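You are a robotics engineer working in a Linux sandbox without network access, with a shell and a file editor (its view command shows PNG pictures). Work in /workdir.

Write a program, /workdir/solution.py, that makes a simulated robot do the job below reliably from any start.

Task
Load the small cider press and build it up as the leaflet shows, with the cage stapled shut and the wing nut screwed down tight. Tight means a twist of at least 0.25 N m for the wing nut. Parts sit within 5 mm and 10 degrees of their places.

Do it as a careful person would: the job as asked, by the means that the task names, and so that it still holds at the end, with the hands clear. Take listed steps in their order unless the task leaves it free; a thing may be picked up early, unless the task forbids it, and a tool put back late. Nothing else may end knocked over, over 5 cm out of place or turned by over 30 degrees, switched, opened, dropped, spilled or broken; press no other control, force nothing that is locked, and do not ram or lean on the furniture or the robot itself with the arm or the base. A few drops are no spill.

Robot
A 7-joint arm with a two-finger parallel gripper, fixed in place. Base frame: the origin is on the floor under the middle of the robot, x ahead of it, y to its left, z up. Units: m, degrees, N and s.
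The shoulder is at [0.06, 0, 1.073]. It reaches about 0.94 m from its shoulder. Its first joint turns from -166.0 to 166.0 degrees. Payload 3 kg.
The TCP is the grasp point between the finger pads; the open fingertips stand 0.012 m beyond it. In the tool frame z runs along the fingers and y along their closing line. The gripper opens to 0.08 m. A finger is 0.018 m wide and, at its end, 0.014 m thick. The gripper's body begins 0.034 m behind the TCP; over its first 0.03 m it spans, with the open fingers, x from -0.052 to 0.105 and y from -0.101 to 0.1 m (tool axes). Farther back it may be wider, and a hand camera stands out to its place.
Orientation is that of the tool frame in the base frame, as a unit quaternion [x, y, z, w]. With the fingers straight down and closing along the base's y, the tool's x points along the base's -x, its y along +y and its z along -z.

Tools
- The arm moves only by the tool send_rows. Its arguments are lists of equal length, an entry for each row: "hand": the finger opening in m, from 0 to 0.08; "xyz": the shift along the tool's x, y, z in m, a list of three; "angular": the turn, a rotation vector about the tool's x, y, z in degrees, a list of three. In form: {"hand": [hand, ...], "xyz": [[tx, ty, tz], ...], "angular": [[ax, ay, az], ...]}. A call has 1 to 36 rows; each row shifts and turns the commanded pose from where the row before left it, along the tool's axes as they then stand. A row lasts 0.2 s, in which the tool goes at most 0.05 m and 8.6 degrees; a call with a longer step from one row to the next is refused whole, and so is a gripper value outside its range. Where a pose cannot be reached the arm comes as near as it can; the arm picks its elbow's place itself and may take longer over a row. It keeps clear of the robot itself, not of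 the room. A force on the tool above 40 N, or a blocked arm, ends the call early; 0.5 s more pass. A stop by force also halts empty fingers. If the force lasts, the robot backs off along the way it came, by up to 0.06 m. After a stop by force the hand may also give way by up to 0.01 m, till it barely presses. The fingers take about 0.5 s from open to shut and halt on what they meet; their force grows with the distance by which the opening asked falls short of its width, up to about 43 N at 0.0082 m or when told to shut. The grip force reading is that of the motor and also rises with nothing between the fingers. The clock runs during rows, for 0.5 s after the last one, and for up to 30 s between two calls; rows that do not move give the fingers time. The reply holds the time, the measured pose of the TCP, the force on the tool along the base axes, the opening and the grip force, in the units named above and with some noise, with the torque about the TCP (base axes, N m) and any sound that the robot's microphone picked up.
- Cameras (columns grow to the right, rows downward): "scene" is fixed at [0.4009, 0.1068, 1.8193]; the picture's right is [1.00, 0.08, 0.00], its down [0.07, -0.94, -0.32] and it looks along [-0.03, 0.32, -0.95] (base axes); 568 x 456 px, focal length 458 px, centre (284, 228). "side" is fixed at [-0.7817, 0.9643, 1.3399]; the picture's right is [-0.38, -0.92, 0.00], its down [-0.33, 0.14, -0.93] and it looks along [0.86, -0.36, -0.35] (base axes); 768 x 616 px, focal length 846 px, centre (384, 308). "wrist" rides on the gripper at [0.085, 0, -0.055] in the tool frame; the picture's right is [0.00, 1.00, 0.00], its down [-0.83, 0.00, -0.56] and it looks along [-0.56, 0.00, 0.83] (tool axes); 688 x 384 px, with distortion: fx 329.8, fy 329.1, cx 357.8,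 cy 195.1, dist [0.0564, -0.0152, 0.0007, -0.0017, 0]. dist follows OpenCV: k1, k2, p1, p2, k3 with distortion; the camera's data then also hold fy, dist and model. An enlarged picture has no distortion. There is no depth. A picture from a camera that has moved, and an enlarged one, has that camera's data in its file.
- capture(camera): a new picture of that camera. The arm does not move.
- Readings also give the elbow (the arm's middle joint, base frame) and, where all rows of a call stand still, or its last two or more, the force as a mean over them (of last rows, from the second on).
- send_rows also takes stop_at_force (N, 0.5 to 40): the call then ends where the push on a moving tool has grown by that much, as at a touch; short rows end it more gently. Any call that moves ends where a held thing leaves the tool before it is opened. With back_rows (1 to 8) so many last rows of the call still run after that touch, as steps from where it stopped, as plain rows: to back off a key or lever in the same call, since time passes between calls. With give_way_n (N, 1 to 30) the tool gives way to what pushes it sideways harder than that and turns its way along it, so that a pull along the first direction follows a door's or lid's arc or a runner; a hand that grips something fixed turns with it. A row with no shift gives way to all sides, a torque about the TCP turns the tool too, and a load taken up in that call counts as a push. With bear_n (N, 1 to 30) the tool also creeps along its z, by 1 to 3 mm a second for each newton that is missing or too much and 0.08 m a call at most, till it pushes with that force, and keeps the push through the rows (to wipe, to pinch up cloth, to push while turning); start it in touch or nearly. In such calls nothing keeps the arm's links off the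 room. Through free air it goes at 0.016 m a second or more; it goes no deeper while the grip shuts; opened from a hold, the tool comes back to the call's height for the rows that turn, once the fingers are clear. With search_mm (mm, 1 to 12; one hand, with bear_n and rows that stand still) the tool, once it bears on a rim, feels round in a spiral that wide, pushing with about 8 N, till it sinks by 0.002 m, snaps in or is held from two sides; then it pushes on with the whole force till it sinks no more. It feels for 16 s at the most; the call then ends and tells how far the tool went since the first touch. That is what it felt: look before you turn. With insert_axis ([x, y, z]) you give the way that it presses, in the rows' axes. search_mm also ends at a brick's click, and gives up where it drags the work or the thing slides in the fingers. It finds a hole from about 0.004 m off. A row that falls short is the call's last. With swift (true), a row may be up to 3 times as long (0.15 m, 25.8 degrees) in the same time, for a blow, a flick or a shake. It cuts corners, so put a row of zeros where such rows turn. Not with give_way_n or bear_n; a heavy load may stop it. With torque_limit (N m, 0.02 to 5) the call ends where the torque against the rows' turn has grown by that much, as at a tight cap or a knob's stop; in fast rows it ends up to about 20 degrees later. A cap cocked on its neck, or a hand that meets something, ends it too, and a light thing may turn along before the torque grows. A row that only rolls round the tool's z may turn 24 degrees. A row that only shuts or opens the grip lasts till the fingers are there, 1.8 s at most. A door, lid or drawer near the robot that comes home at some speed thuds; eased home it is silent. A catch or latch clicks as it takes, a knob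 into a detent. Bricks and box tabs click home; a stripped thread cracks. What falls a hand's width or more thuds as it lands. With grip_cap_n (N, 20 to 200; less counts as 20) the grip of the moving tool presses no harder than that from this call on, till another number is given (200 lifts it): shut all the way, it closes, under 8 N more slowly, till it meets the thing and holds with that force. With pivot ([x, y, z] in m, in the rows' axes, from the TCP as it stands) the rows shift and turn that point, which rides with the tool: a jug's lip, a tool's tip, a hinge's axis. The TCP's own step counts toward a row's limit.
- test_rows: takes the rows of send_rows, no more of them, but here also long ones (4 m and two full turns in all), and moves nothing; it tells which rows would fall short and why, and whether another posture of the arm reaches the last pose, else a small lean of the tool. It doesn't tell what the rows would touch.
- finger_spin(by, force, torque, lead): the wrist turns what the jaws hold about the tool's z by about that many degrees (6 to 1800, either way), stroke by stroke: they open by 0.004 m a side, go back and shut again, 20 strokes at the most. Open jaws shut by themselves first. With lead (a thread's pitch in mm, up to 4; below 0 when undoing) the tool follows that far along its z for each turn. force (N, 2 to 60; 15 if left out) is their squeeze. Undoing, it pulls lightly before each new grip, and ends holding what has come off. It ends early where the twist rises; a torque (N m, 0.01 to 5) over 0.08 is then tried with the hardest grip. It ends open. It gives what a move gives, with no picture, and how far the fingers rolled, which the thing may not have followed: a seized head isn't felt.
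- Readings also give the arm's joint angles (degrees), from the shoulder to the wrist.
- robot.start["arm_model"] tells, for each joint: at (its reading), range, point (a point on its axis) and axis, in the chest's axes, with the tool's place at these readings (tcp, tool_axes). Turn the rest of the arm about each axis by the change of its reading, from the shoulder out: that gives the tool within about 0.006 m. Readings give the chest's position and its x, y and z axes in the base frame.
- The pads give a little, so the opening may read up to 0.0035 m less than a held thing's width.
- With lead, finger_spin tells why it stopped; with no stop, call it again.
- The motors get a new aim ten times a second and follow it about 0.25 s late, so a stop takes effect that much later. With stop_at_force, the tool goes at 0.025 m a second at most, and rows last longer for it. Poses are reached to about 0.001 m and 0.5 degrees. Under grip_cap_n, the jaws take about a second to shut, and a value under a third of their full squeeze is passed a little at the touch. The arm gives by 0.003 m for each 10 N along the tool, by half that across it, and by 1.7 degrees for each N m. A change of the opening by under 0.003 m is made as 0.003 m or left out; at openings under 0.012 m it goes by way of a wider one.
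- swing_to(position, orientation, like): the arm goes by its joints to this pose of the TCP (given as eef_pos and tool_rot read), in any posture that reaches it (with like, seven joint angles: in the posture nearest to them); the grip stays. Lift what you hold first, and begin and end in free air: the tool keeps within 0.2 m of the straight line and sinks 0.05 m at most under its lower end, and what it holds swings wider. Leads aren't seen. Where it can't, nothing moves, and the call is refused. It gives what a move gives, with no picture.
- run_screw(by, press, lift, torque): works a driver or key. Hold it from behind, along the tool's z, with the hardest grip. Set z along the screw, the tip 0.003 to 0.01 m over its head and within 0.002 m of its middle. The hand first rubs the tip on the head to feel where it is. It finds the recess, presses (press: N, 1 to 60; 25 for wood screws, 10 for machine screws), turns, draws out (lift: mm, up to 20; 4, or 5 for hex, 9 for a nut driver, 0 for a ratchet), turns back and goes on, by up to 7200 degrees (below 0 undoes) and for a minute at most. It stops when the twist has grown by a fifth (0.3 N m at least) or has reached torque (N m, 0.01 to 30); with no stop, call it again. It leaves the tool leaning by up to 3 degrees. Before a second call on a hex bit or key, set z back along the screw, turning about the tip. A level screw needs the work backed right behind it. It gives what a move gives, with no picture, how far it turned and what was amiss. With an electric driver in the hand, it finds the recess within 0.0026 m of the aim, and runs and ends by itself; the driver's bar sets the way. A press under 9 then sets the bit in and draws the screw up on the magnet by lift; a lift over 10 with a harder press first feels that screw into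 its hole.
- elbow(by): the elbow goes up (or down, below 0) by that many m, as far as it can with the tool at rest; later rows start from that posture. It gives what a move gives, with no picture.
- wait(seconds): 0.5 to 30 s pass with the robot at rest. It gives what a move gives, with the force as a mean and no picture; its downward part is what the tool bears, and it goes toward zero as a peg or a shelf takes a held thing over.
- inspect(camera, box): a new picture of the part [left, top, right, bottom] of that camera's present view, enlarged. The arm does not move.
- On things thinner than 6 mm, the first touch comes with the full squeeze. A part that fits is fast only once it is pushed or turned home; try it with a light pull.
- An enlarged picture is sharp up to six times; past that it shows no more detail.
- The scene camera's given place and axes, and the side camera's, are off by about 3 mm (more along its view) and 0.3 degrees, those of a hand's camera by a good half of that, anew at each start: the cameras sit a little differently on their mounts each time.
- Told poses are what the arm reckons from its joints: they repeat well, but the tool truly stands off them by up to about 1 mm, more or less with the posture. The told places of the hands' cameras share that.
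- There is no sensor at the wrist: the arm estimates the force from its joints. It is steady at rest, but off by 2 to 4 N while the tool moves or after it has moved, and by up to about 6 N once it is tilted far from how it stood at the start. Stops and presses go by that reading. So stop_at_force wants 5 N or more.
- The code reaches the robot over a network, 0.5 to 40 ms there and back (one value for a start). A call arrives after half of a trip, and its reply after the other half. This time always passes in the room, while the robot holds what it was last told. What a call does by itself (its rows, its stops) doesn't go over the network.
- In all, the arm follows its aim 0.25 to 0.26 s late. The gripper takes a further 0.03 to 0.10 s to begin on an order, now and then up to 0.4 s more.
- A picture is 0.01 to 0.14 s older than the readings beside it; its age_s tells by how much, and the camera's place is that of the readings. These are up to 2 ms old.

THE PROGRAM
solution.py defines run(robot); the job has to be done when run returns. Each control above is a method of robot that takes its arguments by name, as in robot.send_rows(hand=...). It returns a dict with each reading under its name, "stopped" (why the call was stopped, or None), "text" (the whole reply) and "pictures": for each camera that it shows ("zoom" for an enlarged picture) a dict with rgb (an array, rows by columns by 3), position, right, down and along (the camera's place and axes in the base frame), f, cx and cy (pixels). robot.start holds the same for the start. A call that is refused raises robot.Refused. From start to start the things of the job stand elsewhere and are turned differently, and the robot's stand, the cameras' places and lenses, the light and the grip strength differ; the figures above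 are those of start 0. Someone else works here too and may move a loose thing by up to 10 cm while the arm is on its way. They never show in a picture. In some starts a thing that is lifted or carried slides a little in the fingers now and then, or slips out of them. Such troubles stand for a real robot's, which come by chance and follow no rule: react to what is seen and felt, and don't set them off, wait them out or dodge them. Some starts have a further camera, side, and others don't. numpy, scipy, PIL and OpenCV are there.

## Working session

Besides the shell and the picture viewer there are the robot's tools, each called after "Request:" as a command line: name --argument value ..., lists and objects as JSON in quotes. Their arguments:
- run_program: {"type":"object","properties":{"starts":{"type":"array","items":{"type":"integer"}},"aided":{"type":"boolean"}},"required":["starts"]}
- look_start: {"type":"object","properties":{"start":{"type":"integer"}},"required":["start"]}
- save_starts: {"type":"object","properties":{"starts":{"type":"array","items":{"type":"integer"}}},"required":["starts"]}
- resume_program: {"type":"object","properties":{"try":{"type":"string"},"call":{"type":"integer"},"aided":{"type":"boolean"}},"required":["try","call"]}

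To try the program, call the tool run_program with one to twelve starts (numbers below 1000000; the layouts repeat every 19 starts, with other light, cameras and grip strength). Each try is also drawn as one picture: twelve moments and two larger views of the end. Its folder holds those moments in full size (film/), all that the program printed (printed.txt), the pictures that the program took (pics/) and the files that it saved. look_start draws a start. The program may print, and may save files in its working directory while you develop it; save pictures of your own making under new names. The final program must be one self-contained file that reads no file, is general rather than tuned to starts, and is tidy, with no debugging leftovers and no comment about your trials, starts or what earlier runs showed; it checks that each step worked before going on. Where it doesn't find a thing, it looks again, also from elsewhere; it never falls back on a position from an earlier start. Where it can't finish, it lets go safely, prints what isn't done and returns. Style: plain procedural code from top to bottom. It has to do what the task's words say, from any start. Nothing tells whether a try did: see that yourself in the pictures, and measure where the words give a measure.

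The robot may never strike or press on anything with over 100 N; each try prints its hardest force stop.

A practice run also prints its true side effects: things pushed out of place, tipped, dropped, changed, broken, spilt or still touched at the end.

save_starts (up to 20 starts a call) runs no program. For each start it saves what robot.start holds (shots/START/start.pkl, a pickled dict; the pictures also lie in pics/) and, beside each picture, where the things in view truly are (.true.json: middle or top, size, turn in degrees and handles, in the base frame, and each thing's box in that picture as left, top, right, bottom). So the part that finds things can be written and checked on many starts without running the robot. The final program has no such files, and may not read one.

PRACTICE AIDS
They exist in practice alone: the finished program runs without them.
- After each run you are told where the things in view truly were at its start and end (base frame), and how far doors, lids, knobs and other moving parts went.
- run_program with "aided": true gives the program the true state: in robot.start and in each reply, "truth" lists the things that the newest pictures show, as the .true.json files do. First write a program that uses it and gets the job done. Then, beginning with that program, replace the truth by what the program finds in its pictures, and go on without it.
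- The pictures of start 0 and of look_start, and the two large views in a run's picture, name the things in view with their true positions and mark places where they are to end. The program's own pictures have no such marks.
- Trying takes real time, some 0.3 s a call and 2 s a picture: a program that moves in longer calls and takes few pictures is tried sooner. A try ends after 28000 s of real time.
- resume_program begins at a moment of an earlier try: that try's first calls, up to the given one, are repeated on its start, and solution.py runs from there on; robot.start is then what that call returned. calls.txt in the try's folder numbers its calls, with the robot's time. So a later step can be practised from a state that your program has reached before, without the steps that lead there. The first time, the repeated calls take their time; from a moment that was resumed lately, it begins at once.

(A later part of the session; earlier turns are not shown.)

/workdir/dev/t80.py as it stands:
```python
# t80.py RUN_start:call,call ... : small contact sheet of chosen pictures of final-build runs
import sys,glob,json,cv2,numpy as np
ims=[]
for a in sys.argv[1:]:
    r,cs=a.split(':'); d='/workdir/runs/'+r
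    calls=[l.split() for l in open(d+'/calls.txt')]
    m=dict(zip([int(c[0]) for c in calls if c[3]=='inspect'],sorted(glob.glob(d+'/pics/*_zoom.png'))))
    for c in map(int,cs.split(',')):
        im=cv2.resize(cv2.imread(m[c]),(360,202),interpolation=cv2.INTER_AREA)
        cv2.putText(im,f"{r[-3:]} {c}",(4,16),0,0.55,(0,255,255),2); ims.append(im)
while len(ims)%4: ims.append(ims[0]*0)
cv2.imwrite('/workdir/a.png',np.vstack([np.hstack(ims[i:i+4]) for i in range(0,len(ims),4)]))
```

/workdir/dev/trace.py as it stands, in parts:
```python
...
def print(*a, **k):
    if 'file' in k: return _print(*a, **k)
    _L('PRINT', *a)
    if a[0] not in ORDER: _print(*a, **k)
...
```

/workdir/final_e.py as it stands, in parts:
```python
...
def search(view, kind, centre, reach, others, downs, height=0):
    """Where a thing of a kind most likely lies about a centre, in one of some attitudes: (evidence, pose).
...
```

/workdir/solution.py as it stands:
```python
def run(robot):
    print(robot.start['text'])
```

```bash
cd /workdir && grep -n "'plate'" src/*.py; grep -n "def settle" -A14 src/c_arm.py; grep -n "def move" -A28 src/c_arm.py; grep -n "def send" -A32 src/c_arm.py; sed -n 1,115p src/f_plan.py
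```

```text
src/b_shapes.py:176:    'plate': make_shape([prism(circle(28), 0, 8), prism(circle(14), 8, 21)], [loop(circle(6.7), 21)], step=1),
src/e_find.py:7:    'press': ((0.75, -0.1, -0.8), (0.25, 0.12, 0.5)), 'plate': ((0.73, -0.12, -0.75), (0.22, 0.1, 0.4)),
src/f_plan.py:5:ORDER = ('bundle', 'cage', 'staple', 'board', 'block', 'plate', 'nut')
src/f_plan.py:89:    return [pose @ turn(z=angle) for angle in range(0, 360, 30 if kind in ('plate', 'nut') else SYMMETRY.get(kind, 360))]
src/f_plan.py:378:    found, goals = [], [twin for place in places for twin in twins(thing['kind'], place)[::3 if thing['kind'] in ('plate', 'nut') else 1]]
src/g_look.py:5:LOOSE = ('plate', 'bundle', 'bundle', 'holder', 'board', 'board', 'cage', 'cage', 'block', 'block', 'nut', 'staple', 'staple')
src/g_look.py:147:    if kind == 'plate':
src/g_look.py:315:    turned = abs(wrap(yaw_of(thing['pose']) - yaw_of(place))) * (thing['kind'] != 'plate')
157:def settle(w):
158-    """In free air, take up what is left between the pose aimed at and the one reached."""
159-    goal = w['aim']
160-    for _ in range(2):
161-        distance, angle = apart(goal, w['tool'])
162-        if distance < 0.0006 and angle < 0.45:
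163-            break
164-        w['aim'] = between(goal, w['tool'], 0.8)
165-        if not send(w, [goal, goal], stop_at_force=8):
166-            break
167-
168-
169-def set_fingers(w, opening, **options):
170-    send(w, [w['aim']], opening, **options)
171-
139:def move(w, poses, step=0.04, opening=None, **options):
140-    """Go through the poses in rows of at most this length (one, or one for each pose). Returns False if stopped on the way."""
141-    poses = [w['aim']] + list(poses)
142-    distances, angles = np.transpose(list(map(apart, poses, poses[1:])))
143-    lengths = np.maximum(distances / step, angles / np.minimum(8, 1 + 250 * step))
144-    rows, done = [], 0
145-    for i in range(1, len(poses)):
146-        bends = i == len(poses) - 1 or unit(poses[i][:3, 3] - poses[i - 1][:3, 3]) @ unit(poses[i + 1][:3, 3] - poses[i][:3, 3]) < 0.95
147-        if bends:
148-            marks = np.r_[0, np.cumsum(lengths[done:i])] + 1e-9 * np.arange(i - done + 1)
149-            count = max(1, int(np.ceil(marks[-1] - 1e-6)))
150-            for place in np.interp(np.arange(1, count + 1) * marks[-1] / count, marks, np.arange(done, i + 1)):
151-                k = min(int(place), i - 1)
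152-                rows.append(between(poses[k], poses[k + 1], place - k))
153-            done = i
154-    return send(w, rows, opening, **options)
155-
156-
157-def settle(w):
158-    """In free air, take up what is left between the pose aimed at and the one reached."""
159-    goal = w['aim']
160-    for _ in range(2):
161-        distance, angle = apart(goal, w['tool'])
162-        if distance < 0.0006 and angle < 0.45:
163-            break
164-        w['aim'] = between(goal, w['tool'], 0.8)
165-        if not send(w, [goal, goal], stop_at_force=8):
166-            break
167-
119:def send(w, poses, opening=None, **options):
120-    """Send one row for each pose. Returns False if the call was stopped."""
121-    if opening is not None:
122-        w['opening'] = float(np.clip(opening, 0, 0.08))
123-    for first in range(0, len(poses), 36):
124-        rows = poses[first:first + 36]
125-        steps = [inverse(a) @ b for a, b in zip([w['aim']] + rows, rows)]
126-        read_arm(w, w['robot'].send_rows(hand=[w['opening']] * len(steps), xyz=[s[:3, 3].tolist() for s in steps],
127-                                         angular=[rotation_of(s).tolist() for s in steps], **options))
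128-        distance, angle = apart(rows[-1], w['tool'])
129-        if w['stopped'] or distance > 0.012 or angle > 4:
130-            w['aim'] = w['tool']
131-            return False
132-        w['aim'] = rows[-1]
133-        if 'leant on' in w['said']:
134-            w['stopped'] = 'the arm touched something'
135-            return False
136-    return True
137-
138-
139-def move(w, poses, step=0.04, opening=None, **options):
140-    """Go through the poses in rows of at most this length (one, or one for each pose). Returns False if stopped on the way."""
141-    poses = [w['aim']] + list(poses)
142-    distances, angles = np.transpose(list(map(apart, poses, poses[1:])))
143-    lengths = np.maximum(distances / step, angles / np.minimum(8, 1 + 250 * step))
144-    rows, done = [], 0
145-    for i in range(1, len(poses)):
146-        bends = i == len(poses) - 1 or unit(poses[i][:3, 3] - poses[i - 1][:3, 3]) @ unit(poses[i + 1][:3, 3] - poses[i][:3, 3]) < 0.95
147-        if bends:
148-            marks = np.r_[0, np.cumsum(lengths[done:i])] + 1e-9 * np.arange(i - done + 1)
149-            count = max(1, int(np.ceil(marks[-1] - 1e-6)))
150-            for place in np.interp(np.arange(1, count + 1) * marks[-1] / count, marks, np.arange(done, i + 1)):
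151-                k = min(int(place), i - 1)


# ---------------------------------------------------------------- choosing grasps

ORDER = ('bundle', 'cage', 'staple', 'board', 'block', 'plate', 'nut')

# Where the parts go in the press: x and z in mm; a second one goes opposite the first.
PLACES = dict(bundle=(0, FLOOR), cage=(0, FLOOR), staple=(EYE_X, FLOOR + EYE_TOP), board=(0, FLOOR + 62),
              block=(19.1, FLOOR + 94), plate=(0, FLOOR + 114), nut=(0, FLOOR + 145))
COUNTS = dict(bundle=2, cage=2, staple=2, board=2, block=2, plate=1, nut=1)

# The way into the press, as offsets (mm) from the place. The hand stops at the first and looks, and goes straight down from the last.
# A cage half pushes its bundle home, and comes down well clear of the tray's rib.
WAYS_IN = dict(
    bundle=[(0, 6, 28), (0, 3, 14), (0, 0, 9)],
    cage=[(0, 7, 24), (0, 5, 16), (0, -3, 15), (0, -3, 7), (0, 2, 6.5)],
    staple=[(0, 0, 30), (0, 0, 24)],
    board=[(0, 4, 42), (0, 0, 34)],
    block=[(0, 0, 16), (0, 0, 9)],
    plate=[(0, 0, 57), (0, 0, 51)],
    nut=[(0, 0, 22), (0, 0, 16)])

# Where the fingers can hold a part: the point (mm), the direction of the pads' faces, the width (mm) and a cost.
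HOLDS = dict(
    bundle=[((0, 31, 52), 0, 46, 0)] + [((x, 30.5, 56), 0, 45, 0.3) for x in (-19, 19)],
    cage=[((*spun(np.array([0, 61.2]), a), 86), a, 9, abs(a) / 40) for a in SLAT_ANGLES[1:-1]],
    staple=[((0, 0, 16), 0, 28, 0), ((0, 0, 22.5), 90, 10, 0.5)],
    board=[((x, 25, 32), 0, 14, abs(x) / 50) for x in (-32, -19.3, 0, 19.3, 32)] + [((0, 25, 44.7), 90, 16, 3)],
    block=[((0, y, 19.5), 90, 18, abs(y) / 50) for y in (-38, -30, -21, 0, 21, 30, 38)],
    plate=[((0, 0, 22.5), a, 28, 0) for a in range(0, 180, 20)],
    nut=[((0, 0, 16), 0, 26, 0), ((0, 0, 19), 90, 58, 1.5)])
# The same for a part that has fallen over: a point between the pads (mm), the line that they close along, and the width (mm).
PINCHES = dict(
    bundle=[((x, y, 31), (0, 0, 1), 61) for x, y in ((-33, 33), (33, 33), (-33, 19), (33, 19), (0, 42), (0, 18))],
    cage=[((*spun(np.array([0, 61.2]), a), z), (*spun(np.array([0, 1]), a), 0), 8) for a in SLAT_ANGLES[[0, -1]] for z in (38, 52)]
    + [((x, 11, 78.6), (0, 0, 1), 13) for x in (-79, 79)],
    staple=[((0, 0, 15), (0, 1, 0), 28), ((0, 4, 18), (1, 0, 0), 10), ((0, 0, -13), (0, 1, 0), 25)],
    board=[((x, 30, 6), (0, 1, 0), 47) for x in (-15, 0, 15)] + [((x, y, 6), (0, 0, 1), 12) for x, y in ((0, 49), (0, 3.5), (-20, 3.5), (20, 3.5))]
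    + [((0, 36.5, 18.3), (0, 0.68, -0.73), 51)],
    block=[((0, y, z), line, width) for y in (-39, -27, 27, 39) for z, line, width in ((19.5, (1, 0, 0), 18), (10, (0, 0, 1), 20))],
    plate=[((0, 0, 4), (*line, 0), 56) for line in circle(1, corners=12)[:6]] + [((0, 20, 4), (0, 0, 1), 8)],
    nut=[((0, 0, 19), (*spun(np.array([1, 0]), a), 0), 58) for a in (0, 12, -12)] + [((x, 0, 19), (0, 0, 1), 22) for x in (-23, 23)])
# Each part's centre of mass (mm), and the ways of lying (see DOWNS) from which it is more easily righted than from the others.
BALANCE = dict(bundle=(0, 28, 31), cage=(0, 38, 48), staple=(0, 0, 10), board=(0, 26, 11.7), block=(0, 0, 10), plate=(0, 0, 7), nut=(0, 0, 12.5))
HANDIER = dict(cage=[(0, 1, 0)], staple=[(1, 0, 0), (-1, 0, 0)], board=[(0, -0.92, 0.4)], block=[(0, 1, 0), (0, -1, 0)],
               nut=[(0.3, 1, 0), (-0.3, 1, 0)])
BOARD_TILTS = [(0, -0.79, -0.62), (0, 0.8, -0.6)]  # a board is let go leaning on the bench and on the lower finger, which is then drawn out
DRAW_BACK = 0.06  # how far the fingers go back from a part that is to roll over
NO_BETTER = 10  # the cost of setting a fallen part down as it lay
LEANS = (0, 9, -9, 17, -17, 24, -24, 31, -31, 38, -38, 45, -45, 52, 60)
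TIPS = [(0, angle) for angle in (0, 4, -4, 8, -8, 12, -12)]
TURNS = [(angle, 0) for angle in (0, 20, -20, 35, -35, 48, -48, 58, -58)]
# Ways to slide a part: where the fingers go (0 is behind it, -1 behind its top, above 0 on its top), their yaw from its way, and their lean.
SLIDES = [*product([0], range(0, 360, 30), (0, 20, 40, -17, -28)), *product((-1, 0.85, 0.7, 0.55, 0.3), (0, 30, -30), (0, -17, -28)),
          *product((-1, 0.85, 0.7, 0.55, 0.3), (180, 150, 210), (20, 40))]
FIRST_ROLL, LAST_ROLL = -135, 45  # of the last joint, in screwing


def places_of(w, kind):
    x, z = PLACES[kind]
    return [w['press']['pose'] @ turn(z=180 * side) @ shift(x * MM, 0, z * MM) for side in range(COUNTS[kind])]


def free_places(w, kind):
    taken = [middle_of(thing) for thing in w['things'] if thing['kind'] == kind and thing.get('placed')]
    return [place for place in places_of(w, kind)
            if all(np.linalg.norm(apply(place, SHAPES[kind]['middle']) - point) > 0.015 for point in taken)]


def loose(w, kinds=ORDER):
    return [thing for thing in w['things'] if thing['kind'] in kinds and not thing.get('placed')]


def in_press(w, thing):
    return np.linalg.norm((middle_of(thing) - w['press']['pose'][:3, 3])[:2]) < 0.082


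def on_bench(w, thing):
    return not in_press(w, thing) and (thing['kind'] != 'staple' or fallen(thing) or bool(thing.get('fell')))


def inside_edge(w, point):
    """How far a point lies behind the bench's front edge."""
    return apply(inverse(w['press']['pose']), point)[1] + w['edge']


def twins(kind, pose):
    """The poses in which a part does the same in the press."""
    return [pose @ turn(z=angle) for angle in range(0, 360, 30 if kind in ('plate', 'nut') else SYMMETRY.get(kind, 360))]


def upright_grasps(kind):
    """The grasps of a standing part, in its frame. A long part should be seen along its longer side."""
    standing = resting(kind, UPRIGHT)
    for (point, yaw, width, cost), flip, lean in product(HOLDS[kind], (0, 180), LEANS):
        pose = tool_pose(np.array(point) * MM, yaw + flip, lean)
        behind = max(0, (pose[:3, 3] - SHAPES[kind]['middle']) @ turn(z=yaw + flip)[:3, 0]) * dict(cage=1, block=0.2).get(kind, 0)
        yield dict(pose=pose, width=width * MM, lean=lean, pinch=False, spares=((0.014, 0), (0.006, 0.6)), release=standing, settled=standing,
                   later=0, cost=cost + abs(lean) / 70 + 0.15 * (lean < 0) + behind / 0.008)


def bench_room(tool, opening):
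    """How much the hand at a pose has to spare above the bench."""
    return min(lowest([(HAND, tool)]) - 0.006, lowest(fingers(tool, opening)) - 0.0008)


def comes_to_rest(kind, downs):
    """For each direction of a part's frame that points down as it is let go, the one that does once it has rolled to rest."""
    arms = SHAPES[kind]['corners'] - np.array(BALANCE[kind]) * MM
    for _ in range(200):
        foot = arms[(downs @ arms.T).argmax(1)]
        downs = unit(downs - 0.02 * unit(foot - downs * (foot * downs).sum(1, keepdims=True)))
    return downs
```

Request:
resume_program --try "084_start158" --call 344

```text
start 158: the program ran to its end; ended at 560 s after 0 calls; force stops 1, the hardest at 40 N; side effects: tp nut is still touched; picture: runs/090_start158/film.png
truly, at the start (base frame, m): pulp bundle middle [0.218, 0.456, 0.771], turned 129.0 degrees; cage half middle [0.345, 0.686, 0.786], turned 149.0 degrees; cage staple middle [-0.001, 0.723, 0.767], turned -49.0 degrees; half-moon board middle [0.217, 0.636, 0.758], turned 117.0 degrees; press block middle [0.358, 0.808, 0.75], turned 32.0 degrees; pulp bundle middle [0.43, 0.258, 0.771], turned -36.0 degrees; cage half middle [0.6, 0.467, 0.786], turned 132.0 degrees; cage staple middle [0.041, 0.76, 0.767], turned -49.0 degrees; half-moon board middle [0.481, 0.384, 0.758], turned 15.0 degrees; press block middle [0.675, 0.131, 0.75], turned -145.0 degrees; pressure plate middle [0.539, 0.193, 0.75], turned -136.0 degrees; wing nut middle [0.67, 0.37, 0.755], turned -142.0 degrees
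truly, at the end (base frame, m): cage half middle [0.414, 0.555, 0.83], turned -45.0 degrees; cage staple middle [0.335, 0.583, 0.871], turned -46.0 degrees; half-moon board middle [0.367, 0.509, 0.864], turned 135.0 degrees; press block middle [0.232, 0.668, 0.75], turned -169.0 degrees; pulp bundle middle [0.412, 0.552, 0.815], turned -45.0 degrees; cage half middle [0.364, 0.505, 0.83], turned 135.0 degrees; cage staple middle [0.443, 0.476, 0.871], turned -45.0 degrees; half-moon board middle [0.414, 0.552, 0.864], turned -46.0 degrees; press block middle [0.404, 0.518, 0.888], turned -48.0 degrees; pressure plate middle [0.389, 0.531, 0.908], turned -121.0 degrees; wing nut middle [0.67, 0.37, 0.755], turned -142.0 degrees; leaflet middle [0.695, 0.725, 0.873], turned -49.0 degrees
time_s: 560.2
eef_pos: [0.6706, 0.3699, 0.7556]
tool_rot: [0.947, 0.322, 0.0, 0.0]
force: [-0.5, -2.4, 0.9]
mean force: [-0.46, -2.54, 0.98]
moment: [0.23, 0.04, 0.16]
grip_width: 0.0256
gripper_force: 44.3
joint angles: [28.5, 54.6, 3.3, 82.9, -3.9, 42.7, -184.3]
elbow: [0.3259, 0.1501, 1.1892]
joints allow a turn about the tool's z of: [330.0, -40.0]
chest position: [-0.0001, 0.0, 1.073]
chest axes: [[1.0, 0.0, 0.0], [0.0, 1.0, 0.0], [0.0, 0.0, 1.0]]
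stops so far: 1, the hardest at 40 N
```

Request:
resume_program --try "084_start158" --call 322

```text
start 158: the program ran to its end; ended at 524 s after 0 calls; force stops 0; side effects: tp plate is still touched; picture: runs/091_start158/film.png
truly, at the start (base frame, m): pulp bundle middle [0.218, 0.456, 0.771], turned 129.0 degrees; cage half middle [0.345, 0.686, 0.786], turned 149.0 degrees; cage staple middle [-0.001, 0.723, 0.767], turned -49.0 degrees; half-moon board middle [0.217, 0.636, 0.758], turned 117.0 degrees; press block middle [0.358, 0.808, 0.75], turned 32.0 degrees; pulp bundle middle [0.43, 0.258, 0.771], turned -36.0 degrees; cage half middle [0.6, 0.467, 0.786], turned 132.0 degrees; cage staple middle [0.041, 0.76, 0.767], turned -49.0 degrees; half-moon board middle [0.481, 0.384, 0.758], turned 15.0 degrees; press block middle [0.675, 0.131, 0.75], turned -145.0 degrees; pressure plate middle [0.539, 0.193, 0.75], turned -136.0 degrees; wing nut middle [0.67, 0.37, 0.755], turned -142.0 degrees
truly, at the end (base frame, m): cage half middle [0.414, 0.555, 0.83], turned -45.0 degrees; cage staple middle [0.335, 0.583, 0.871], turned -46.0 degrees; half-moon board middle [0.367, 0.509, 0.864], turned 135.0 degrees; press block middle [0.232, 0.668, 0.75], turned -169.0 degrees; pulp bundle middle [0.412, 0.552, 0.815], turned -45.0 degrees; cage half middle [0.364, 0.505, 0.83], turned 135.0 degrees; cage staple middle [0.443, 0.476, 0.871], turned -45.0 degrees; half-moon board middle [0.414, 0.552, 0.864], turned -46.0 degrees; press block middle [0.404, 0.518, 0.888], turned -48.0 degrees; pressure plate middle [0.541, 0.194, 0.75], turned -136.0 degrees; wing nut middle [0.67, 0.37, 0.755], turned -142.0 degrees
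time_s: 524.3
eef_pos: [0.5412, 0.1941, 0.7629]
tool_rot: [-0.171, 0.982, -0.014, -0.081]
force: [-3.8, -2.5, 8.0]
moment: [0.04, -0.15, -0.02]
grip_width: 0.042
gripper_force: 0.1
joint angles: [20.7, 31.5, 1.1, 124.7, -0.5, 33.2, 2.5]
elbow: [0.28, 0.085, 1.2991]
joints allow a turn about the tool's z of: [150.0, -250.0]
chest position: [-0.0003, -0.0001, 1.073]
chest axes: [[1.0, 0.0, 0.0002], [0.0, 1.0, 0.0001], [-0.0002, -0.0001, 1.0]]
```

Request:
resume_program --try "084_start158" --call 323

```text
start 158: the program ran to its end; ended at 525 s after 0 calls; force stops 1, the hardest at 40 N; side effects: tp plate is still touched; picture: runs/092_start158/film.png
truly, at the start (base frame, m): pulp bundle middle [0.218, 0.456, 0.771], turned 129.0 degrees; cage half middle [0.345, 0.686, 0.786], turned 149.0 degrees; cage staple middle [-0.001, 0.723, 0.767], turned -49.0 degrees; half-moon board middle [0.217, 0.636, 0.758], turned 117.0 degrees; press block middle [0.358, 0.808, 0.75], turned 32.0 degrees; pulp bundle middle [0.43, 0.258, 0.771], turned -36.0 degrees; cage half middle [0.6, 0.467, 0.786], turned 132.0 degrees; cage staple middle [0.041, 0.76, 0.767], turned -49.0 degrees; half-moon board middle [0.481, 0.384, 0.758], turned 15.0 degrees; press block middle [0.675, 0.131, 0.75], turned -145.0 degrees; pressure plate middle [0.539, 0.193, 0.75], turned -136.0 degrees; wing nut middle [0.67, 0.37, 0.755], turned -142.0 degrees
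truly, at the end (base frame, m): cage half middle [0.414, 0.555, 0.83], turned -45.0 degrees; cage staple middle [0.335, 0.583, 0.871], turned -46.0 degrees; half-moon board middle [0.367, 0.509, 0.864], turned 135.0 degrees; press block middle [0.232, 0.668, 0.75], turned -169.0 degrees; pulp bundle middle [0.412, 0.552, 0.815], turned -45.0 degrees; cage half middle [0.364, 0.505, 0.83], turned 135.0 degrees; cage staple middle [0.443, 0.476, 0.871], turned -45.0 degrees; half-moon board middle [0.414, 0.552, 0.864], turned -46.0 degrees; press block middle [0.404, 0.518, 0.888], turned -48.0 degrees; pressure plate middle [0.541, 0.194, 0.75], turned -136.0 degrees; wing nut middle [0.67, 0.37, 0.755], turned -142.0 degrees
time_s: 525.1
eef_pos: [0.5417, 0.1942, 0.7629]
tool_rot: [-0.17, 0.982, -0.014, -0.079]
force: [-2.3, -1.7, 0.4]
mean force: [-4.22, -2.59, 9.56]
moment: [0.1, -0.16, 0.06]
grip_width: 0.0279
gripper_force: 44.3
joint angles: [20.7, 31.5, 1.1, 124.7, -0.5, 33.0, 2.5]
elbow: [0.2799, 0.0851, 1.2992]
joints allow a turn about the tool's z of: [150.0, -250.0]
chest position: [-0.0001, 0.0, 1.073]
chest axes: [[1.0, 0.0, 0.0], [0.0, 1.0, 0.0], [0.0, 0.0, 1.0]]
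stops so far: 1, the hardest at 40 N
stopped in row 1: the force on the tool passed its limit at 40 N (the readings are from after the stop); the commanded pose is now the measured one
```

```bash
cd /workdir && cp final_e.py solution.py; grep -n "def read_arm" -A14 src/c_arm.py; grep -n "FINGER\b" src/*.py | head; sed -n 1,60p dev/trace.py | cut -c1-220; grep -n -A14 '== pick plate' runs/081_start7/log.txt runs/052_start75/log.txt | cut -c1-200 | head -50
```

```text
9:def read_arm(w, reply):
10-    """Take the readings of a reply into the world's state."""
11-    tool = shift(*reply['eef_pos'])
12-    tool[:3, :3] = Rotation.from_quat(reply['tool_rot']).as_matrix()
13-    w.update(tool=tool, joints=np.array(reply['joint angles'], float), width=reply['grip_width'],
14-             force=np.array(reply.get('mean force', reply['force']), float), moment=np.array(reply['moment'], float),
15-             stopped=reply['stopped'], said=reply['text'])
16-
17-
18-def arm_chain(start):
19-    """Joint axes and tool pose in the base frame, at the readings of the start."""
20-    model = start['arm_model']
21-    chest = shift(*start['chest position'])
22-    chest[:3, :3] = np.array(start['chest axes']).T
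23-    tool = shift(*model['tcp'])
src/b_shapes.py:188:FINGER = make_shape([
src/b_shapes.py:194:    return [(FINGER, tool @ turn(z=angle) @ shift(y=opening / 2)) for angle in (0, 180)]
src/f_plan.py:147:    beyond = apply(inverse(pose), np.array(BALANCE[kind]) * MM)[2] - FINGER['high'][2]


# ---- development trace (not part of the final program)
import pickle as _pk, time as _tm, os as _os, traceback as _tb
_log = open('log.txt', 'w', buffering=1); _T0 = _tm.time(); _S = dict(n=0, v=0, w=None, depth=0)
np.set_printoptions(precision=2, suppress=True, linewidth=200)
def _L(*a): print(f"[{_S['n']} {_tm.time() - _T0:.0f}s]", *a, file=_log)
_print = print
def print(*a, **k):
    if 'file' in k: return _print(*a, **k)
    _L('PRINT', *a)
    if a[0] not in ORDER: _print(*a, **k)
def _d(a, b):
    e = inverse(a) @ b; return f"{np.round(e[:3, 3] / MM, 1)} {np.round(rotation_of(e), 1)}"
class _Rob:
    def __init__(s, r): s.r = r; s.start = r.start; s.Refused = r.Refused
    def __getattr__(s, name):
        def f(**k):
            _S['n'] += 1; out = getattr(s.r, name)(**k)
            if out.get('truth'): _S['truth'] = out['truth']
            if name not in ('inspect', 'capture'):
                t = out['text']; extra = [l for l in t.split('\n') if l.split(':')[0] not in ('time_s', 'eef_pos', 'tool_rot', 'force', 'moment', 'grip_width', 'gripper_force', 'joint angles', 'elbow', 'chest position', 
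                extra = [l.split('; the commanded')[0][:150] for l in extra if not l.startswith(('stops so far', 'hardest press'))]
                if extra: _L('  !', name, {a: b for a, b in k.items() if a not in ('hand', 'xyz', 'angular')}, extra)
                _S['t'] = out.get('time_s')
            return out
        return f
def _state(w): return {k: v for k, v in w.items() if k not in ('robot', 'grasps')}
def _wrap(name, before=None, after=None):
    g = globals()
    if name not in g: return
    f = g[name]
    def h(*a, **k):
        c = before(*a, **k) if before else None
        r = f(*a, **k)
        if after: after(r, c, *a, **k)
        return r
    g[name] = h
def _keep(r, c, w, *a, **k):
    _S['v'] += 1; r['id'] = _S['v']
    d = {k: v for k, v in r.items() if k not in ('log', 'hand', 'rgb')}; d['width'] = w['width']
    d['things'] = [dict(t, views=[]) for t in w['things']]; d['held'] = [i for i, t in enumerate(w['things']) if t is w['held']]
    d['png'] = cv2.imencode('.png', r['rgb'])[1]; _pk.dump(d, open(f"v{_S['v']:03d}.pkl", 'wb'))
_wrap('wrist_view', None, _keep); _wrap('scene_view', None, _keep)
_wrap('refit', lambda w, v, t, *a, **k: t['pose'], lambda r, c, w, v, t, *a, **k: _L('refit', 'v%d' % v['id'], t['kind'], round(r, 2), _d(c, t['pose'])))
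_wrap('see_hold', lambda w, v: w['held']['in_hand'], lambda r, c, w, v: _L('hold', 'v%d' % v['id'], r, _d(np.eye(4), w['held']['in_hand'] @ inverse(c)), round(edge_support(v, SHAPES[w['held']['kind']], v['tool'] @ w['hel
_wrap('see_press', lambda w, v, k=None: [(t, t['pose']) for t in w['things'] if t is w['press'] or (t['kind'] == k and t.get('placed'))], lambda r, c, w, v, k=None: _L('press', 'v%d' % v['id'], [_d(p, t['pose']) for t, p
_wrap('travel', None, lambda r, c, w, *a, **k: r or _pk.dump((_state(w), a), open(f"fail{_S['n']:03d}.pkl", 'wb')) or _L('travel failed', w['joints'], _d(a[0], w['tool'])))
def _snap(w, tag): _pk.dump(_state(w), open(f"w{_S['n']:03d}.pkl", 'wb')); _L('==', tag, 't', _S.get('t'))
_wrap('pick_up', lambda w, p: _snap(w, f"pick {p['thing']['kind']} {middle_of(p['thing']).round(3).tolist()} at {(p['grasp']['pose'][:3, 3] / MM).round()} lean {p['grasp']['lean']} skew {p['skew']} cost {p['cost']:.1f} a
_wrap('send', None, lambda r, c, w, poses, opening=None, **k: _L('  . %d rows' % len(poses), 'err', ((w['tool'] - poses[-1])[:3, 3] / MM).round(1), round(apart(w['tool'], poses[-1])[1], 1), 'z %.1f' % ((w['tool'][2, 3] -
_wrap('set_elbow', lambda w: (_S['n'], w['joints']), lambda r, c, w: _S['n'] > c[0] and _L('  . elbow', c[1].round().astype(int), w['joints'].round().astype(int), _d(w['aim'], w['tool'])))
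_wrap('screw_down', lambda w, *a: _snap(w, 'screw'))
_wrap('see_nut', None, lambda r, c, w, nut: _L('nut gap', round(r / MM, 1), round(yaw_of(nut['pose']))))
_wrap('tighten', None, lambda r, c, w, idle: _L('tighten', r, idle))
_wrap('look_round', lambda w: _snap(w, 'look round %s' % [t['kind'] for t in w['things'] if t.get('lost')]))
_wrap('find_missing', lambda w, *a: len(w['things']), lambda r, c, w, v, *a: c > 2 and _L('found', 'v%d' % v['id'], [(t['kind'], middle_of(t).round(3).tolist(), round(yaw_of(t['pose'])), t.get('placed')) for t in w['thin
_wrap('put_on_bench', lambda w, spot: _L('== bench', spot[:2, 3]))
_wrap('measure_press', None, lambda r, c, w: _L('survey', [t['kind'][:2] for t in w['things']], 'mount', _d(np.eye(4), w['mount_error']['wrist'])))
_wrap('sits_at', None, lambda r, c, t, place: _L('PRINT', t['kind'], r, ((inverse(place) @ t['pose'])[:3, 3] / MM).round(1), round(yaw_of(inverse(place) @ t['pose']), 1)))
runs/052_start75/log.txt:283:[264 600s] == pick plate [0.701, 0.138, 0.751] at [ 0.  0. 22.] lean 0 skew (0, 0) cost 0.0 aside [0. 0. 0.] t 395.4
runs/052_start75/log.txt-284-[265 603s]   . 12 rows err [ 0.2  1.2 -2.1] 0.5 z 90.4 F [-0.2  1.9  0.9] M [-0.03 -0.03 -0.1 ] w 0.0214 q [  19   37   -7  102    7   41 -176]
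runs/052_start75/log.txt-285-[266 604s]   . elbow [  19   37   -7  102    7   41 -176] [  12   37    0  103    0   41 -172] [ 0.2 -0.1 -0.4] [ 0.  -0.1 -0.2]
runs/052_start75/log.txt-286-[267 604s]   . 1 rows err [ 0.3 -0.1  0.3] 0.3 z 92.8 F [-1.2   1.87 -0.42] M [-0.08 -0.05 -0.05] w 0.0423 q [  13   37    0  103    0   41 -171]
runs/052_start75/log.txt-287-[268 605s] refit v60 plate 0.85 [ 3.6 -2.9 -0. ] [-0.   0.   8.1]
runs/052_start75/log.txt-288-[269 607s]   . 10 rows err [ 0.  -0.3 -0.5] 0.3 z 50.0 F [-0.9  0.2  0.1] M [ 0.07 -0.16  0.  ] w 0.0423 q [  12   42    0  101    0   37 -171]
runs/052_start75/log.txt-289-[270 608s] refit v61 plate 0.86 [ 0.   0.3 -0. ] [ 0.  -0.  -2.2]
runs/052_start75/log.txt-290-[271 610s]   . 6 rows err [-0.1 -0.1 -0.2] 0.3 z 22.3 F [-1.5  1.7  1. ] M [-0.15 -0.19  0.  ] w 0.0423 q [  12   45    0  100    0   35 -171]
runs/052_start75/log.txt-291-[272 612s]   . 1 rows err [-0.1 -0.1 -0.2] 0.4 z 22.3 F [-1.3   1.7   1.09] M [-0.09 -0.18 -0.02] w 0.0278 q [  12   45    0  100    0   35 -171]
runs/052_start75/log.txt-292-[273 615s]   . 7 rows err [-0.3  0.2 -0.7] 0.3 z 54.8 F [-0.9  0.1 -4.4] M [ 0.01 -0.02 -0.01] w 0.0278 q [  11   41    1  101   -1   38 -171]
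runs/052_start75/log.txt-293-[274 616s] hold v62 True [-0.2  0.1 -0.2] [-0.4 -0.3  0.2] 0.83 w 0.0278
runs/052_start75/log.txt-294-[275 627s]   . 23 rows err [ 0.4  0.1 -1. ] 0.2 z 236.1 F [-1.   1.6 -0.9] M [-0.17 -0.13 -0.14] w 0.0278 q [  44   26   10   98   -5   57 -139]
runs/052_start75/log.txt-295-[276 628s] hold v63 True [ 0. -0.  0.] [0.3 0.2 0. ] 0.82 w 0.0278
runs/052_start75/log.txt-296-[276 628s] press v63 ['[ 0.3 -0.1 -0. ] [-0.  0.  0.]']
runs/052_start75/log.txt-297-[277 630s]   . 3 rows err [ 0.1 -0.4 -0.3] 0.2 z 230.8 F [ 0.3  2.4 -2.1] M [-0.3  -0.02 -0.1 ] w 0.0278 q [  44   26   10   98   -6   57 -139]
```

```bash
cd /workdir && grep -n "def off_part" -B48 -A62 src/f_plan.py
```

```text
229-    if finger_room < least or arm_room < 0.005:
230-        return np.inf
231-    above = posture(w['chain'], raised(tool, 0.07))
232-    if above is None or abs(above[6] - joints[6]) > 45:
233-        return np.inf
234-    return ((0.009 - hand_room) / 0.004 + (0.003 - finger_room) / 0.002 + max(0, 0.0006 - finger_room) / 0.0007 + (0.02 - arm_room) / 0.01
235-            + max(0, max(stretches) - 0.69) / 0.03 + max(0, 25 - joints[5]) / 12 + max(0, abs(joints[6] + 45) - 140) / 30)
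236-
237-
238-def way_out(w, thing, pose, tool, width):
239-    """The level shift that a part needs before it can be lifted straight up, or None. One on the bench's edge is first brought in."""
240-    if not on_bench(w, thing):
241-        return np.zeros(3)
242-    obstacles, part = obstacles_of(w, [thing]), [(SHAPES[thing['kind']], pose)]
243-    least = min(clearance([(part[0][0], raised(pose, 0.002))], obstacles, 0.002), 0.002) - 0.0005
244-    press, middle = w['press']['pose'], apply(pose, part[0][0]['middle'])
245-    if column_room([(part[0][0], raised(pose, 0.004))], obstacles, least, 0.002) < least:
246-        heading, lengths, otherwise = bearing_from(press, middle), (0.01, 0.02, 0.035), None
247-    elif inside_edge(w, middle) < 0.045:
248-        heading, lengths, otherwise = yaw_of(press) + 90, (0.08, 0.06, 0.04), np.zeros(3)
249-    else:
250-        return np.zeros(3)
251-    for length, angle in product(lengths, (0, 40, -40, 80, -80)):
252-        aside = length * turn(z=heading + angle)[:3, 0]
253-        if max(wrist_distance(w['chain'], shift(*aside) @ raised(tool, height)) for height in (0, 0.1)) > REACH:
254-            continue
255-        ways = [[(shape, shift(*(share * aside + [0, 0, 0.002])) @ p) for shape, p in part + gripper(tool, width)] for share in (0.3, 0.65, 1)]
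256-        if all(clearance(bodies, obstacles, 0.002) >= least for bodies in ways) and column_room(ways[-1], obstacles, 0.003, 0.003) >= 0.003:
257-            return aside
258-    return otherwise
259-
260-
261-def bearing_from(pose, point):
262-    return np.degrees(np.arctan2(point[1] - pose[1, 3], point[0] - pose[0, 3]))
263-
264-
265-def gripped(thing, grasp, skew):
266-    """A part's pose once the fingers have closed on it, turning and tipping it by the two angles of the skew."""
267-    tool = thing['pose'] @ grasp['pose']
268-    tip = turn(*skew[1] * np.cross(tool[:3, 1], [0, 0, 1]))
269-    return shift(*tool[:3, 3]) @ turn(z=skew[0]) @ tip @ shift(*-tool[:3, 3]) @ thing['pose']
270-
271-
272-def tool_for(pick):
273-    tool = gripped(pick['thing'], pick['grasp'], pick['skew']) @ pick['grasp']['pose']
274-    return raised(tool, max(0, -bench_room(tool, pick['opening'])))
275-
276-
277:def off_part(tool, thing, grasp, height):
278-    """The tool at a height on its way down to a grasp. Where a part stands aslant, the last of that way follows its axis."""
279-    along = 0 if grasp['pinch'] else min(height, 0.028)
280-    return shift(*along * thing['pose'][:3, 2]) @ raised(tool, height - along)
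281-
282-
283-def cost_of_skew(skew):
284-    return abs(skew[0]) / 12 + abs(skew[1]) / 3
285-
286-
287-def tried_in_vain(w, tool):
288-    """Whether the fingers have twice been at about this pose without getting a part away from there."""
289-    return sum(np.linalg.norm(pose[:3, 3] - tool[:3, 3]) < 0.012 and abs(pose[:3, 1] @ tool[:3, 1]) > 0.98 for pose in w['tried']) > 1
290-
291-
292-def pick_option(w, thing, grasp, skew=(0, 0)):
293-    """How to pick a part up by a grasp, or None."""
294-    tool = gripped(thing, grasp, skew) @ grasp['pose']
295-    if wrist_distance(w['chain'], tool) > REACH or tried_in_vain(w, tool):
296-        return None
297-    pose, obstacles = gripped(thing, grasp, (skew[0], 0)), obstacles_of(w, [thing])
298-    angle = np.radians(abs(skew[0]) + abs(skew[1]))
299-    for spare, cost in grasp['spares']:
300-        opening = max(grasp['width'] / np.cos(angle) + 0.02 * np.tan(angle) + spare, 0.014)
301-        if opening > 0.08 or clearance(gripper(tool, opening), [body(thing)], 0.002) < 0.0003:
302-            continue
303-        heights = (0, 0.028) if tilt_of(thing['pose']) > 10 and not grasp['pinch'] else [0]
304-        cost += max(tightness(w, off_part(tool, thing, grasp, height), opening, obstacles) for height in heights) + cost_of_skew(skew)
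305-        swept = [(SHAPES[thing['kind']], gripped(thing, grasp, (share * skew[0], 0))) for share in (0.33, 0.67, 1) if skew[0]]
306-        if np.isfinite(cost) and clearance(swept, obstacles, 0.002) >= 0.002:
307-            aside = way_out(w, thing, pose, tool, grasp['width'])
308-            if aside is not None:
309-                return dict(thing=thing, grasp=grasp, skew=skew, opening=opening, aside=aside, cost=cost + grasp['cost'])
310-    return None
311-
312-
313-def release_opening(width):
314-    return max(width + 0.004, 0.013)
315-
316-
317-def set_down_pose(w, kind, place):
318-    """Where a part is let go: a little off the tray's rib. The second bundle leaves room for a finger beside the first."""
319-    offset = dict(bundle=0.8, cage=0.7, board=0.5).get(kind, 0) * MM
320-    for first in w['things']:
321-        if kind == first['kind'] == 'bundle' and first.get('placed'):
322-            ends = apply(inverse(place) @ first['pose'], [[-0.025, 0, 0], [0.025, 0, 0]])
323-            offset = np.clip(0.0032 + ends[:, 1].max(), 0.001, 0.005)
324-    return place @ shift(y=offset)
325-
326-
327-def cost_of_placing(w, thing, grasp, goal):
328-    """How tight it is to put a part at a goal in the press by a grasp. The fingers may just touch its neighbours as they open."""
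329-    kind, obstacles, opening = thing['kind'], obstacles_of(w, [thing]), release_opening(grasp['width'])
330-    pose = set_down_pose(w, kind, goal)
331-    cost = tightness(w, pose @ grasp['pose'], opening, obstacles, -0.001)
332-    aside = pose @ shift(y=WAYS_IN[kind][0][1] * MM, z=min(WAYS_IN[kind][0][2], 25) * MM)
333-    return max(cost, tightness(w, aside @ grasp['pose'], grasp['width'], obstacles)) if np.isfinite(cost) else cost
334-
335-
336-def best_goal(w, thing, grasp, places, start):
337-    """The cheapest (cost, goal) at which a part, coming from the tool pose start, can be put into one of the places."""
338-    kind, best = thing['kind'], (np.inf, None)
339-    for goal in (twin for place in places for twin in twins(kind, place)):
```

```bash
cd /workdir && sed -n 186,200p src/b_shapes.py; cat > dev/t81.py <<'EOF'
# force readings just before each grip, from the trace logs
import glob,re,numpy as np,collections
R=collections.defaultdict(list)
for f in glob.glob('/workdir/runs/0[5-8]*_start*/log.txt'):
    L=open(f).read().split('\n'); kind=None
    for l in L:
        m=re.search(r'== pick (\w+) .* lean (-?\d+)',l)
        if m: kind,lean,rows=m[1],int(m[2]),[]; continue
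        if '== ' in l or 'hold v' in l: kind=None
        if not kind: continue
        m=re.search(r'\. (\d+) rows err \[(.*?)\] \S+ z (\S+) F \[(.*?)\] M .* w (\S+) ',l)
        if m:
            rows.append((int(m[1]),float(m[3]),np.array(m[4].split(),float),float(m[5])))
            if len(rows)>3 and rows[-1][0]==1 and rows[-1][3]<rows[-2][3]-0.003 and abs(rows[-1][1]-rows[-2][1])<2:
                up=[r for r in rows[:-1] if r[1]>rows[-2][1]+15 and r[0]>1]
                if up: R[kind].append((rows[-2][2][2],rows[-2][2][2]-up[-1][2][2],lean,rows[-2][1],rows[-1][2][2],f.split('/')[3]+':'+l.split()[0]))
                kind=None
for k,v in R.items():
    a=np.array([x[:2] for x in v]); print(k,len(v),'Fz pct',np.percentile(a[:,0],[1,10,50,90,99,100]).round(1),'change',np.percentile(a[:,1],[1,10,50,90,99,100]).round(1))
    for x in v:
        if x[1]>4 or x[4]>6: print('    ',x)
EOF
python3 dev/t81.py | cut -c1-200 | head -90
```

```text
    np.array([[x, y, z] for x, z in ((30, -92), (32, -101), (82, -79), (78, -69)) for y in (-6, 6)], float),
    prism(circle(45, corners=12), -220, -110), prism(spun(rectangle(0, 94, -30, 30), -45), -148, -110)], step=3)
FINGER = make_shape([
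    np.vstack([box(-9, 9, 0, 14.5, -5.5, 9.7), box(-6.7, 6.7, 0, 14.5, 0, 12)]),
    np.vstack([box(-9, 9, 7, 14.5, -6, -5.5), box(-10.3, 10.3, 10, 25.5, -34, -22)])])


def fingers(tool, opening):
    return [(FINGER, tool @ turn(z=angle) @ shift(y=opening / 2)) for angle in (0, 180)]


def gripper(tool, opening):
    return [(HAND, tool)] + fingers(tool, opening)


bundle 246 Fz pct [-2.5 -0.9  0.5  2.   3.3  4.8] change [-3.5 -1.9 -0.2  1.1  2.7  4.3]
     (np.float64(3.6), np.float64(4.3), -45, 40.8, np.float64(3.32), '052_start78:[84')
cage 299 Fz pct [-2.9 -1.5  0.5  2.4  4.   5. ] change [-2.8 -1.6 -0.2  1.1  2.3  2.6]
staple 271 Fz pct [-2.5 -1.   0.5  2.3  6.6 12.5] change [-2.8 -1.5 -0.1  1.3  5.8 10. ]
     (np.float64(4.9), np.float64(5.300000000000001), 45, 15.5, np.float64(4.03), '079_start16:[234')
     (np.float64(3.7), np.float64(5.4), -24, 15.2, np.float64(3.55), '079_start16:[259')
     (np.float64(5.3), np.float64(4.5), 24, 15.0, np.float64(4.91), '075_start12:[301')
     (np.float64(7.1), np.float64(6.699999999999999), 45, 15.0, np.float64(6.62), '075_start12:[364')
     (np.float64(5.0), np.float64(5.1), 24, 15.1, np.float64(3.48), '075_start12:[396')
     (np.float64(6.4), np.float64(3.5000000000000004), 38, 15.3, np.float64(7.52), '075_start12:[412')
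     (np.float64(12.5), np.float64(10.0), 45, 15.0, np.float64(10.1), '075_start12:[427')
     (np.float64(8.7), np.float64(6.8999999999999995), 24, 15.1, np.float64(9.74), '075_start12:[441')
board 256 Fz pct [-2.1 -1.1  0.3  1.9  3.   3.3] change [-3.1 -1.6 -0.1  1.   2.3  2.8]
block 417 Fz pct [-2.2 -1.   0.4  1.9  6.3 16.7] change [-2.8 -1.4 -0.1  1.5  5.  15.4]
     (np.float64(7.0), np.float64(6.6), 0, 170.6, np.float64(6.5), '075_start4:[508')
     (np.float64(16.7), np.float64(15.399999999999999), 9, 148.6, np.float64(19.64), '075_start4:[627')
     (np.float64(6.3), np.float64(5.3999999999999995), 45, 15.4, np.float64(4.24), '077_start4:[256')
     (np.float64(7.3), np.float64(7.0), -38, 157.3, np.float64(4.66), '081_start1:[502')
     (np.float64(5.7), np.float64(5.0), 45, 14.9, np.float64(4.37), '071_start9:[332')
     (np.float64(6.0), np.float64(2.4), 45, 15.0, np.float64(6.3), '076_start7:[552')
     (np.float64(5.0), np.float64(0.5999999999999996), 45, 14.8, np.float64(6.65), '083_start7:[46')
     (np.float64(3.0), np.float64(4.7), 45, 14.5, np.float64(2.03), '072_start3:[264')
     (np.float64(3.8), np.float64(0.3999999999999999), 45, 14.9, np.float64(6.16), '082_start7:[47')
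plate 104 Fz pct [-2.1 -0.4  0.6  2.6  7.   7. ] change [-2.2 -1.4  0.2  2.6  7.2  7.5]
     (np.float64(3.7), np.float64(4.1000000000000005), 9, 22.9, np.float64(5.53), '072_start6:[327')
     (np.float64(7.0), np.float64(7.2), -17, 23.7, np.float64(6.33), '081_start6:[517')
     (np.float64(6.2), np.float64(3.4000000000000004), 31, 23.3, np.float64(6.17), '052_start81:[291')
     (np.float64(7.0), np.float64(7.5), 38, 24.8, np.float64(6.7), '081_start5:[342')
     (np.float64(5.8), np.float64(5.7), 52, 24.1, np.float64(6.19), '050_start62:[318')
nut 116 Fz pct [-2.4 -0.8  0.4  2.3  4.4  6.3] change [-3.  -1.4 -0.2  1.4  4.   6.2]
     (np.float64(6.3), np.float64(6.2), 45, 15.2, np.float64(5.08), '068_start4:[425')
     (np.float64(4.3), np.float64(4.3), -17, 21.0, np.float64(2.32), '076_start12:[441')
```

```bash
cd /workdir && python3 dev/t80.py 084_start154:29,34,40,44,50,62,65,73,85,88,90,98,102,107,110,112,120,124,132,134,140,153,155,161,172,179,184,186
```

```text
(no output)
```

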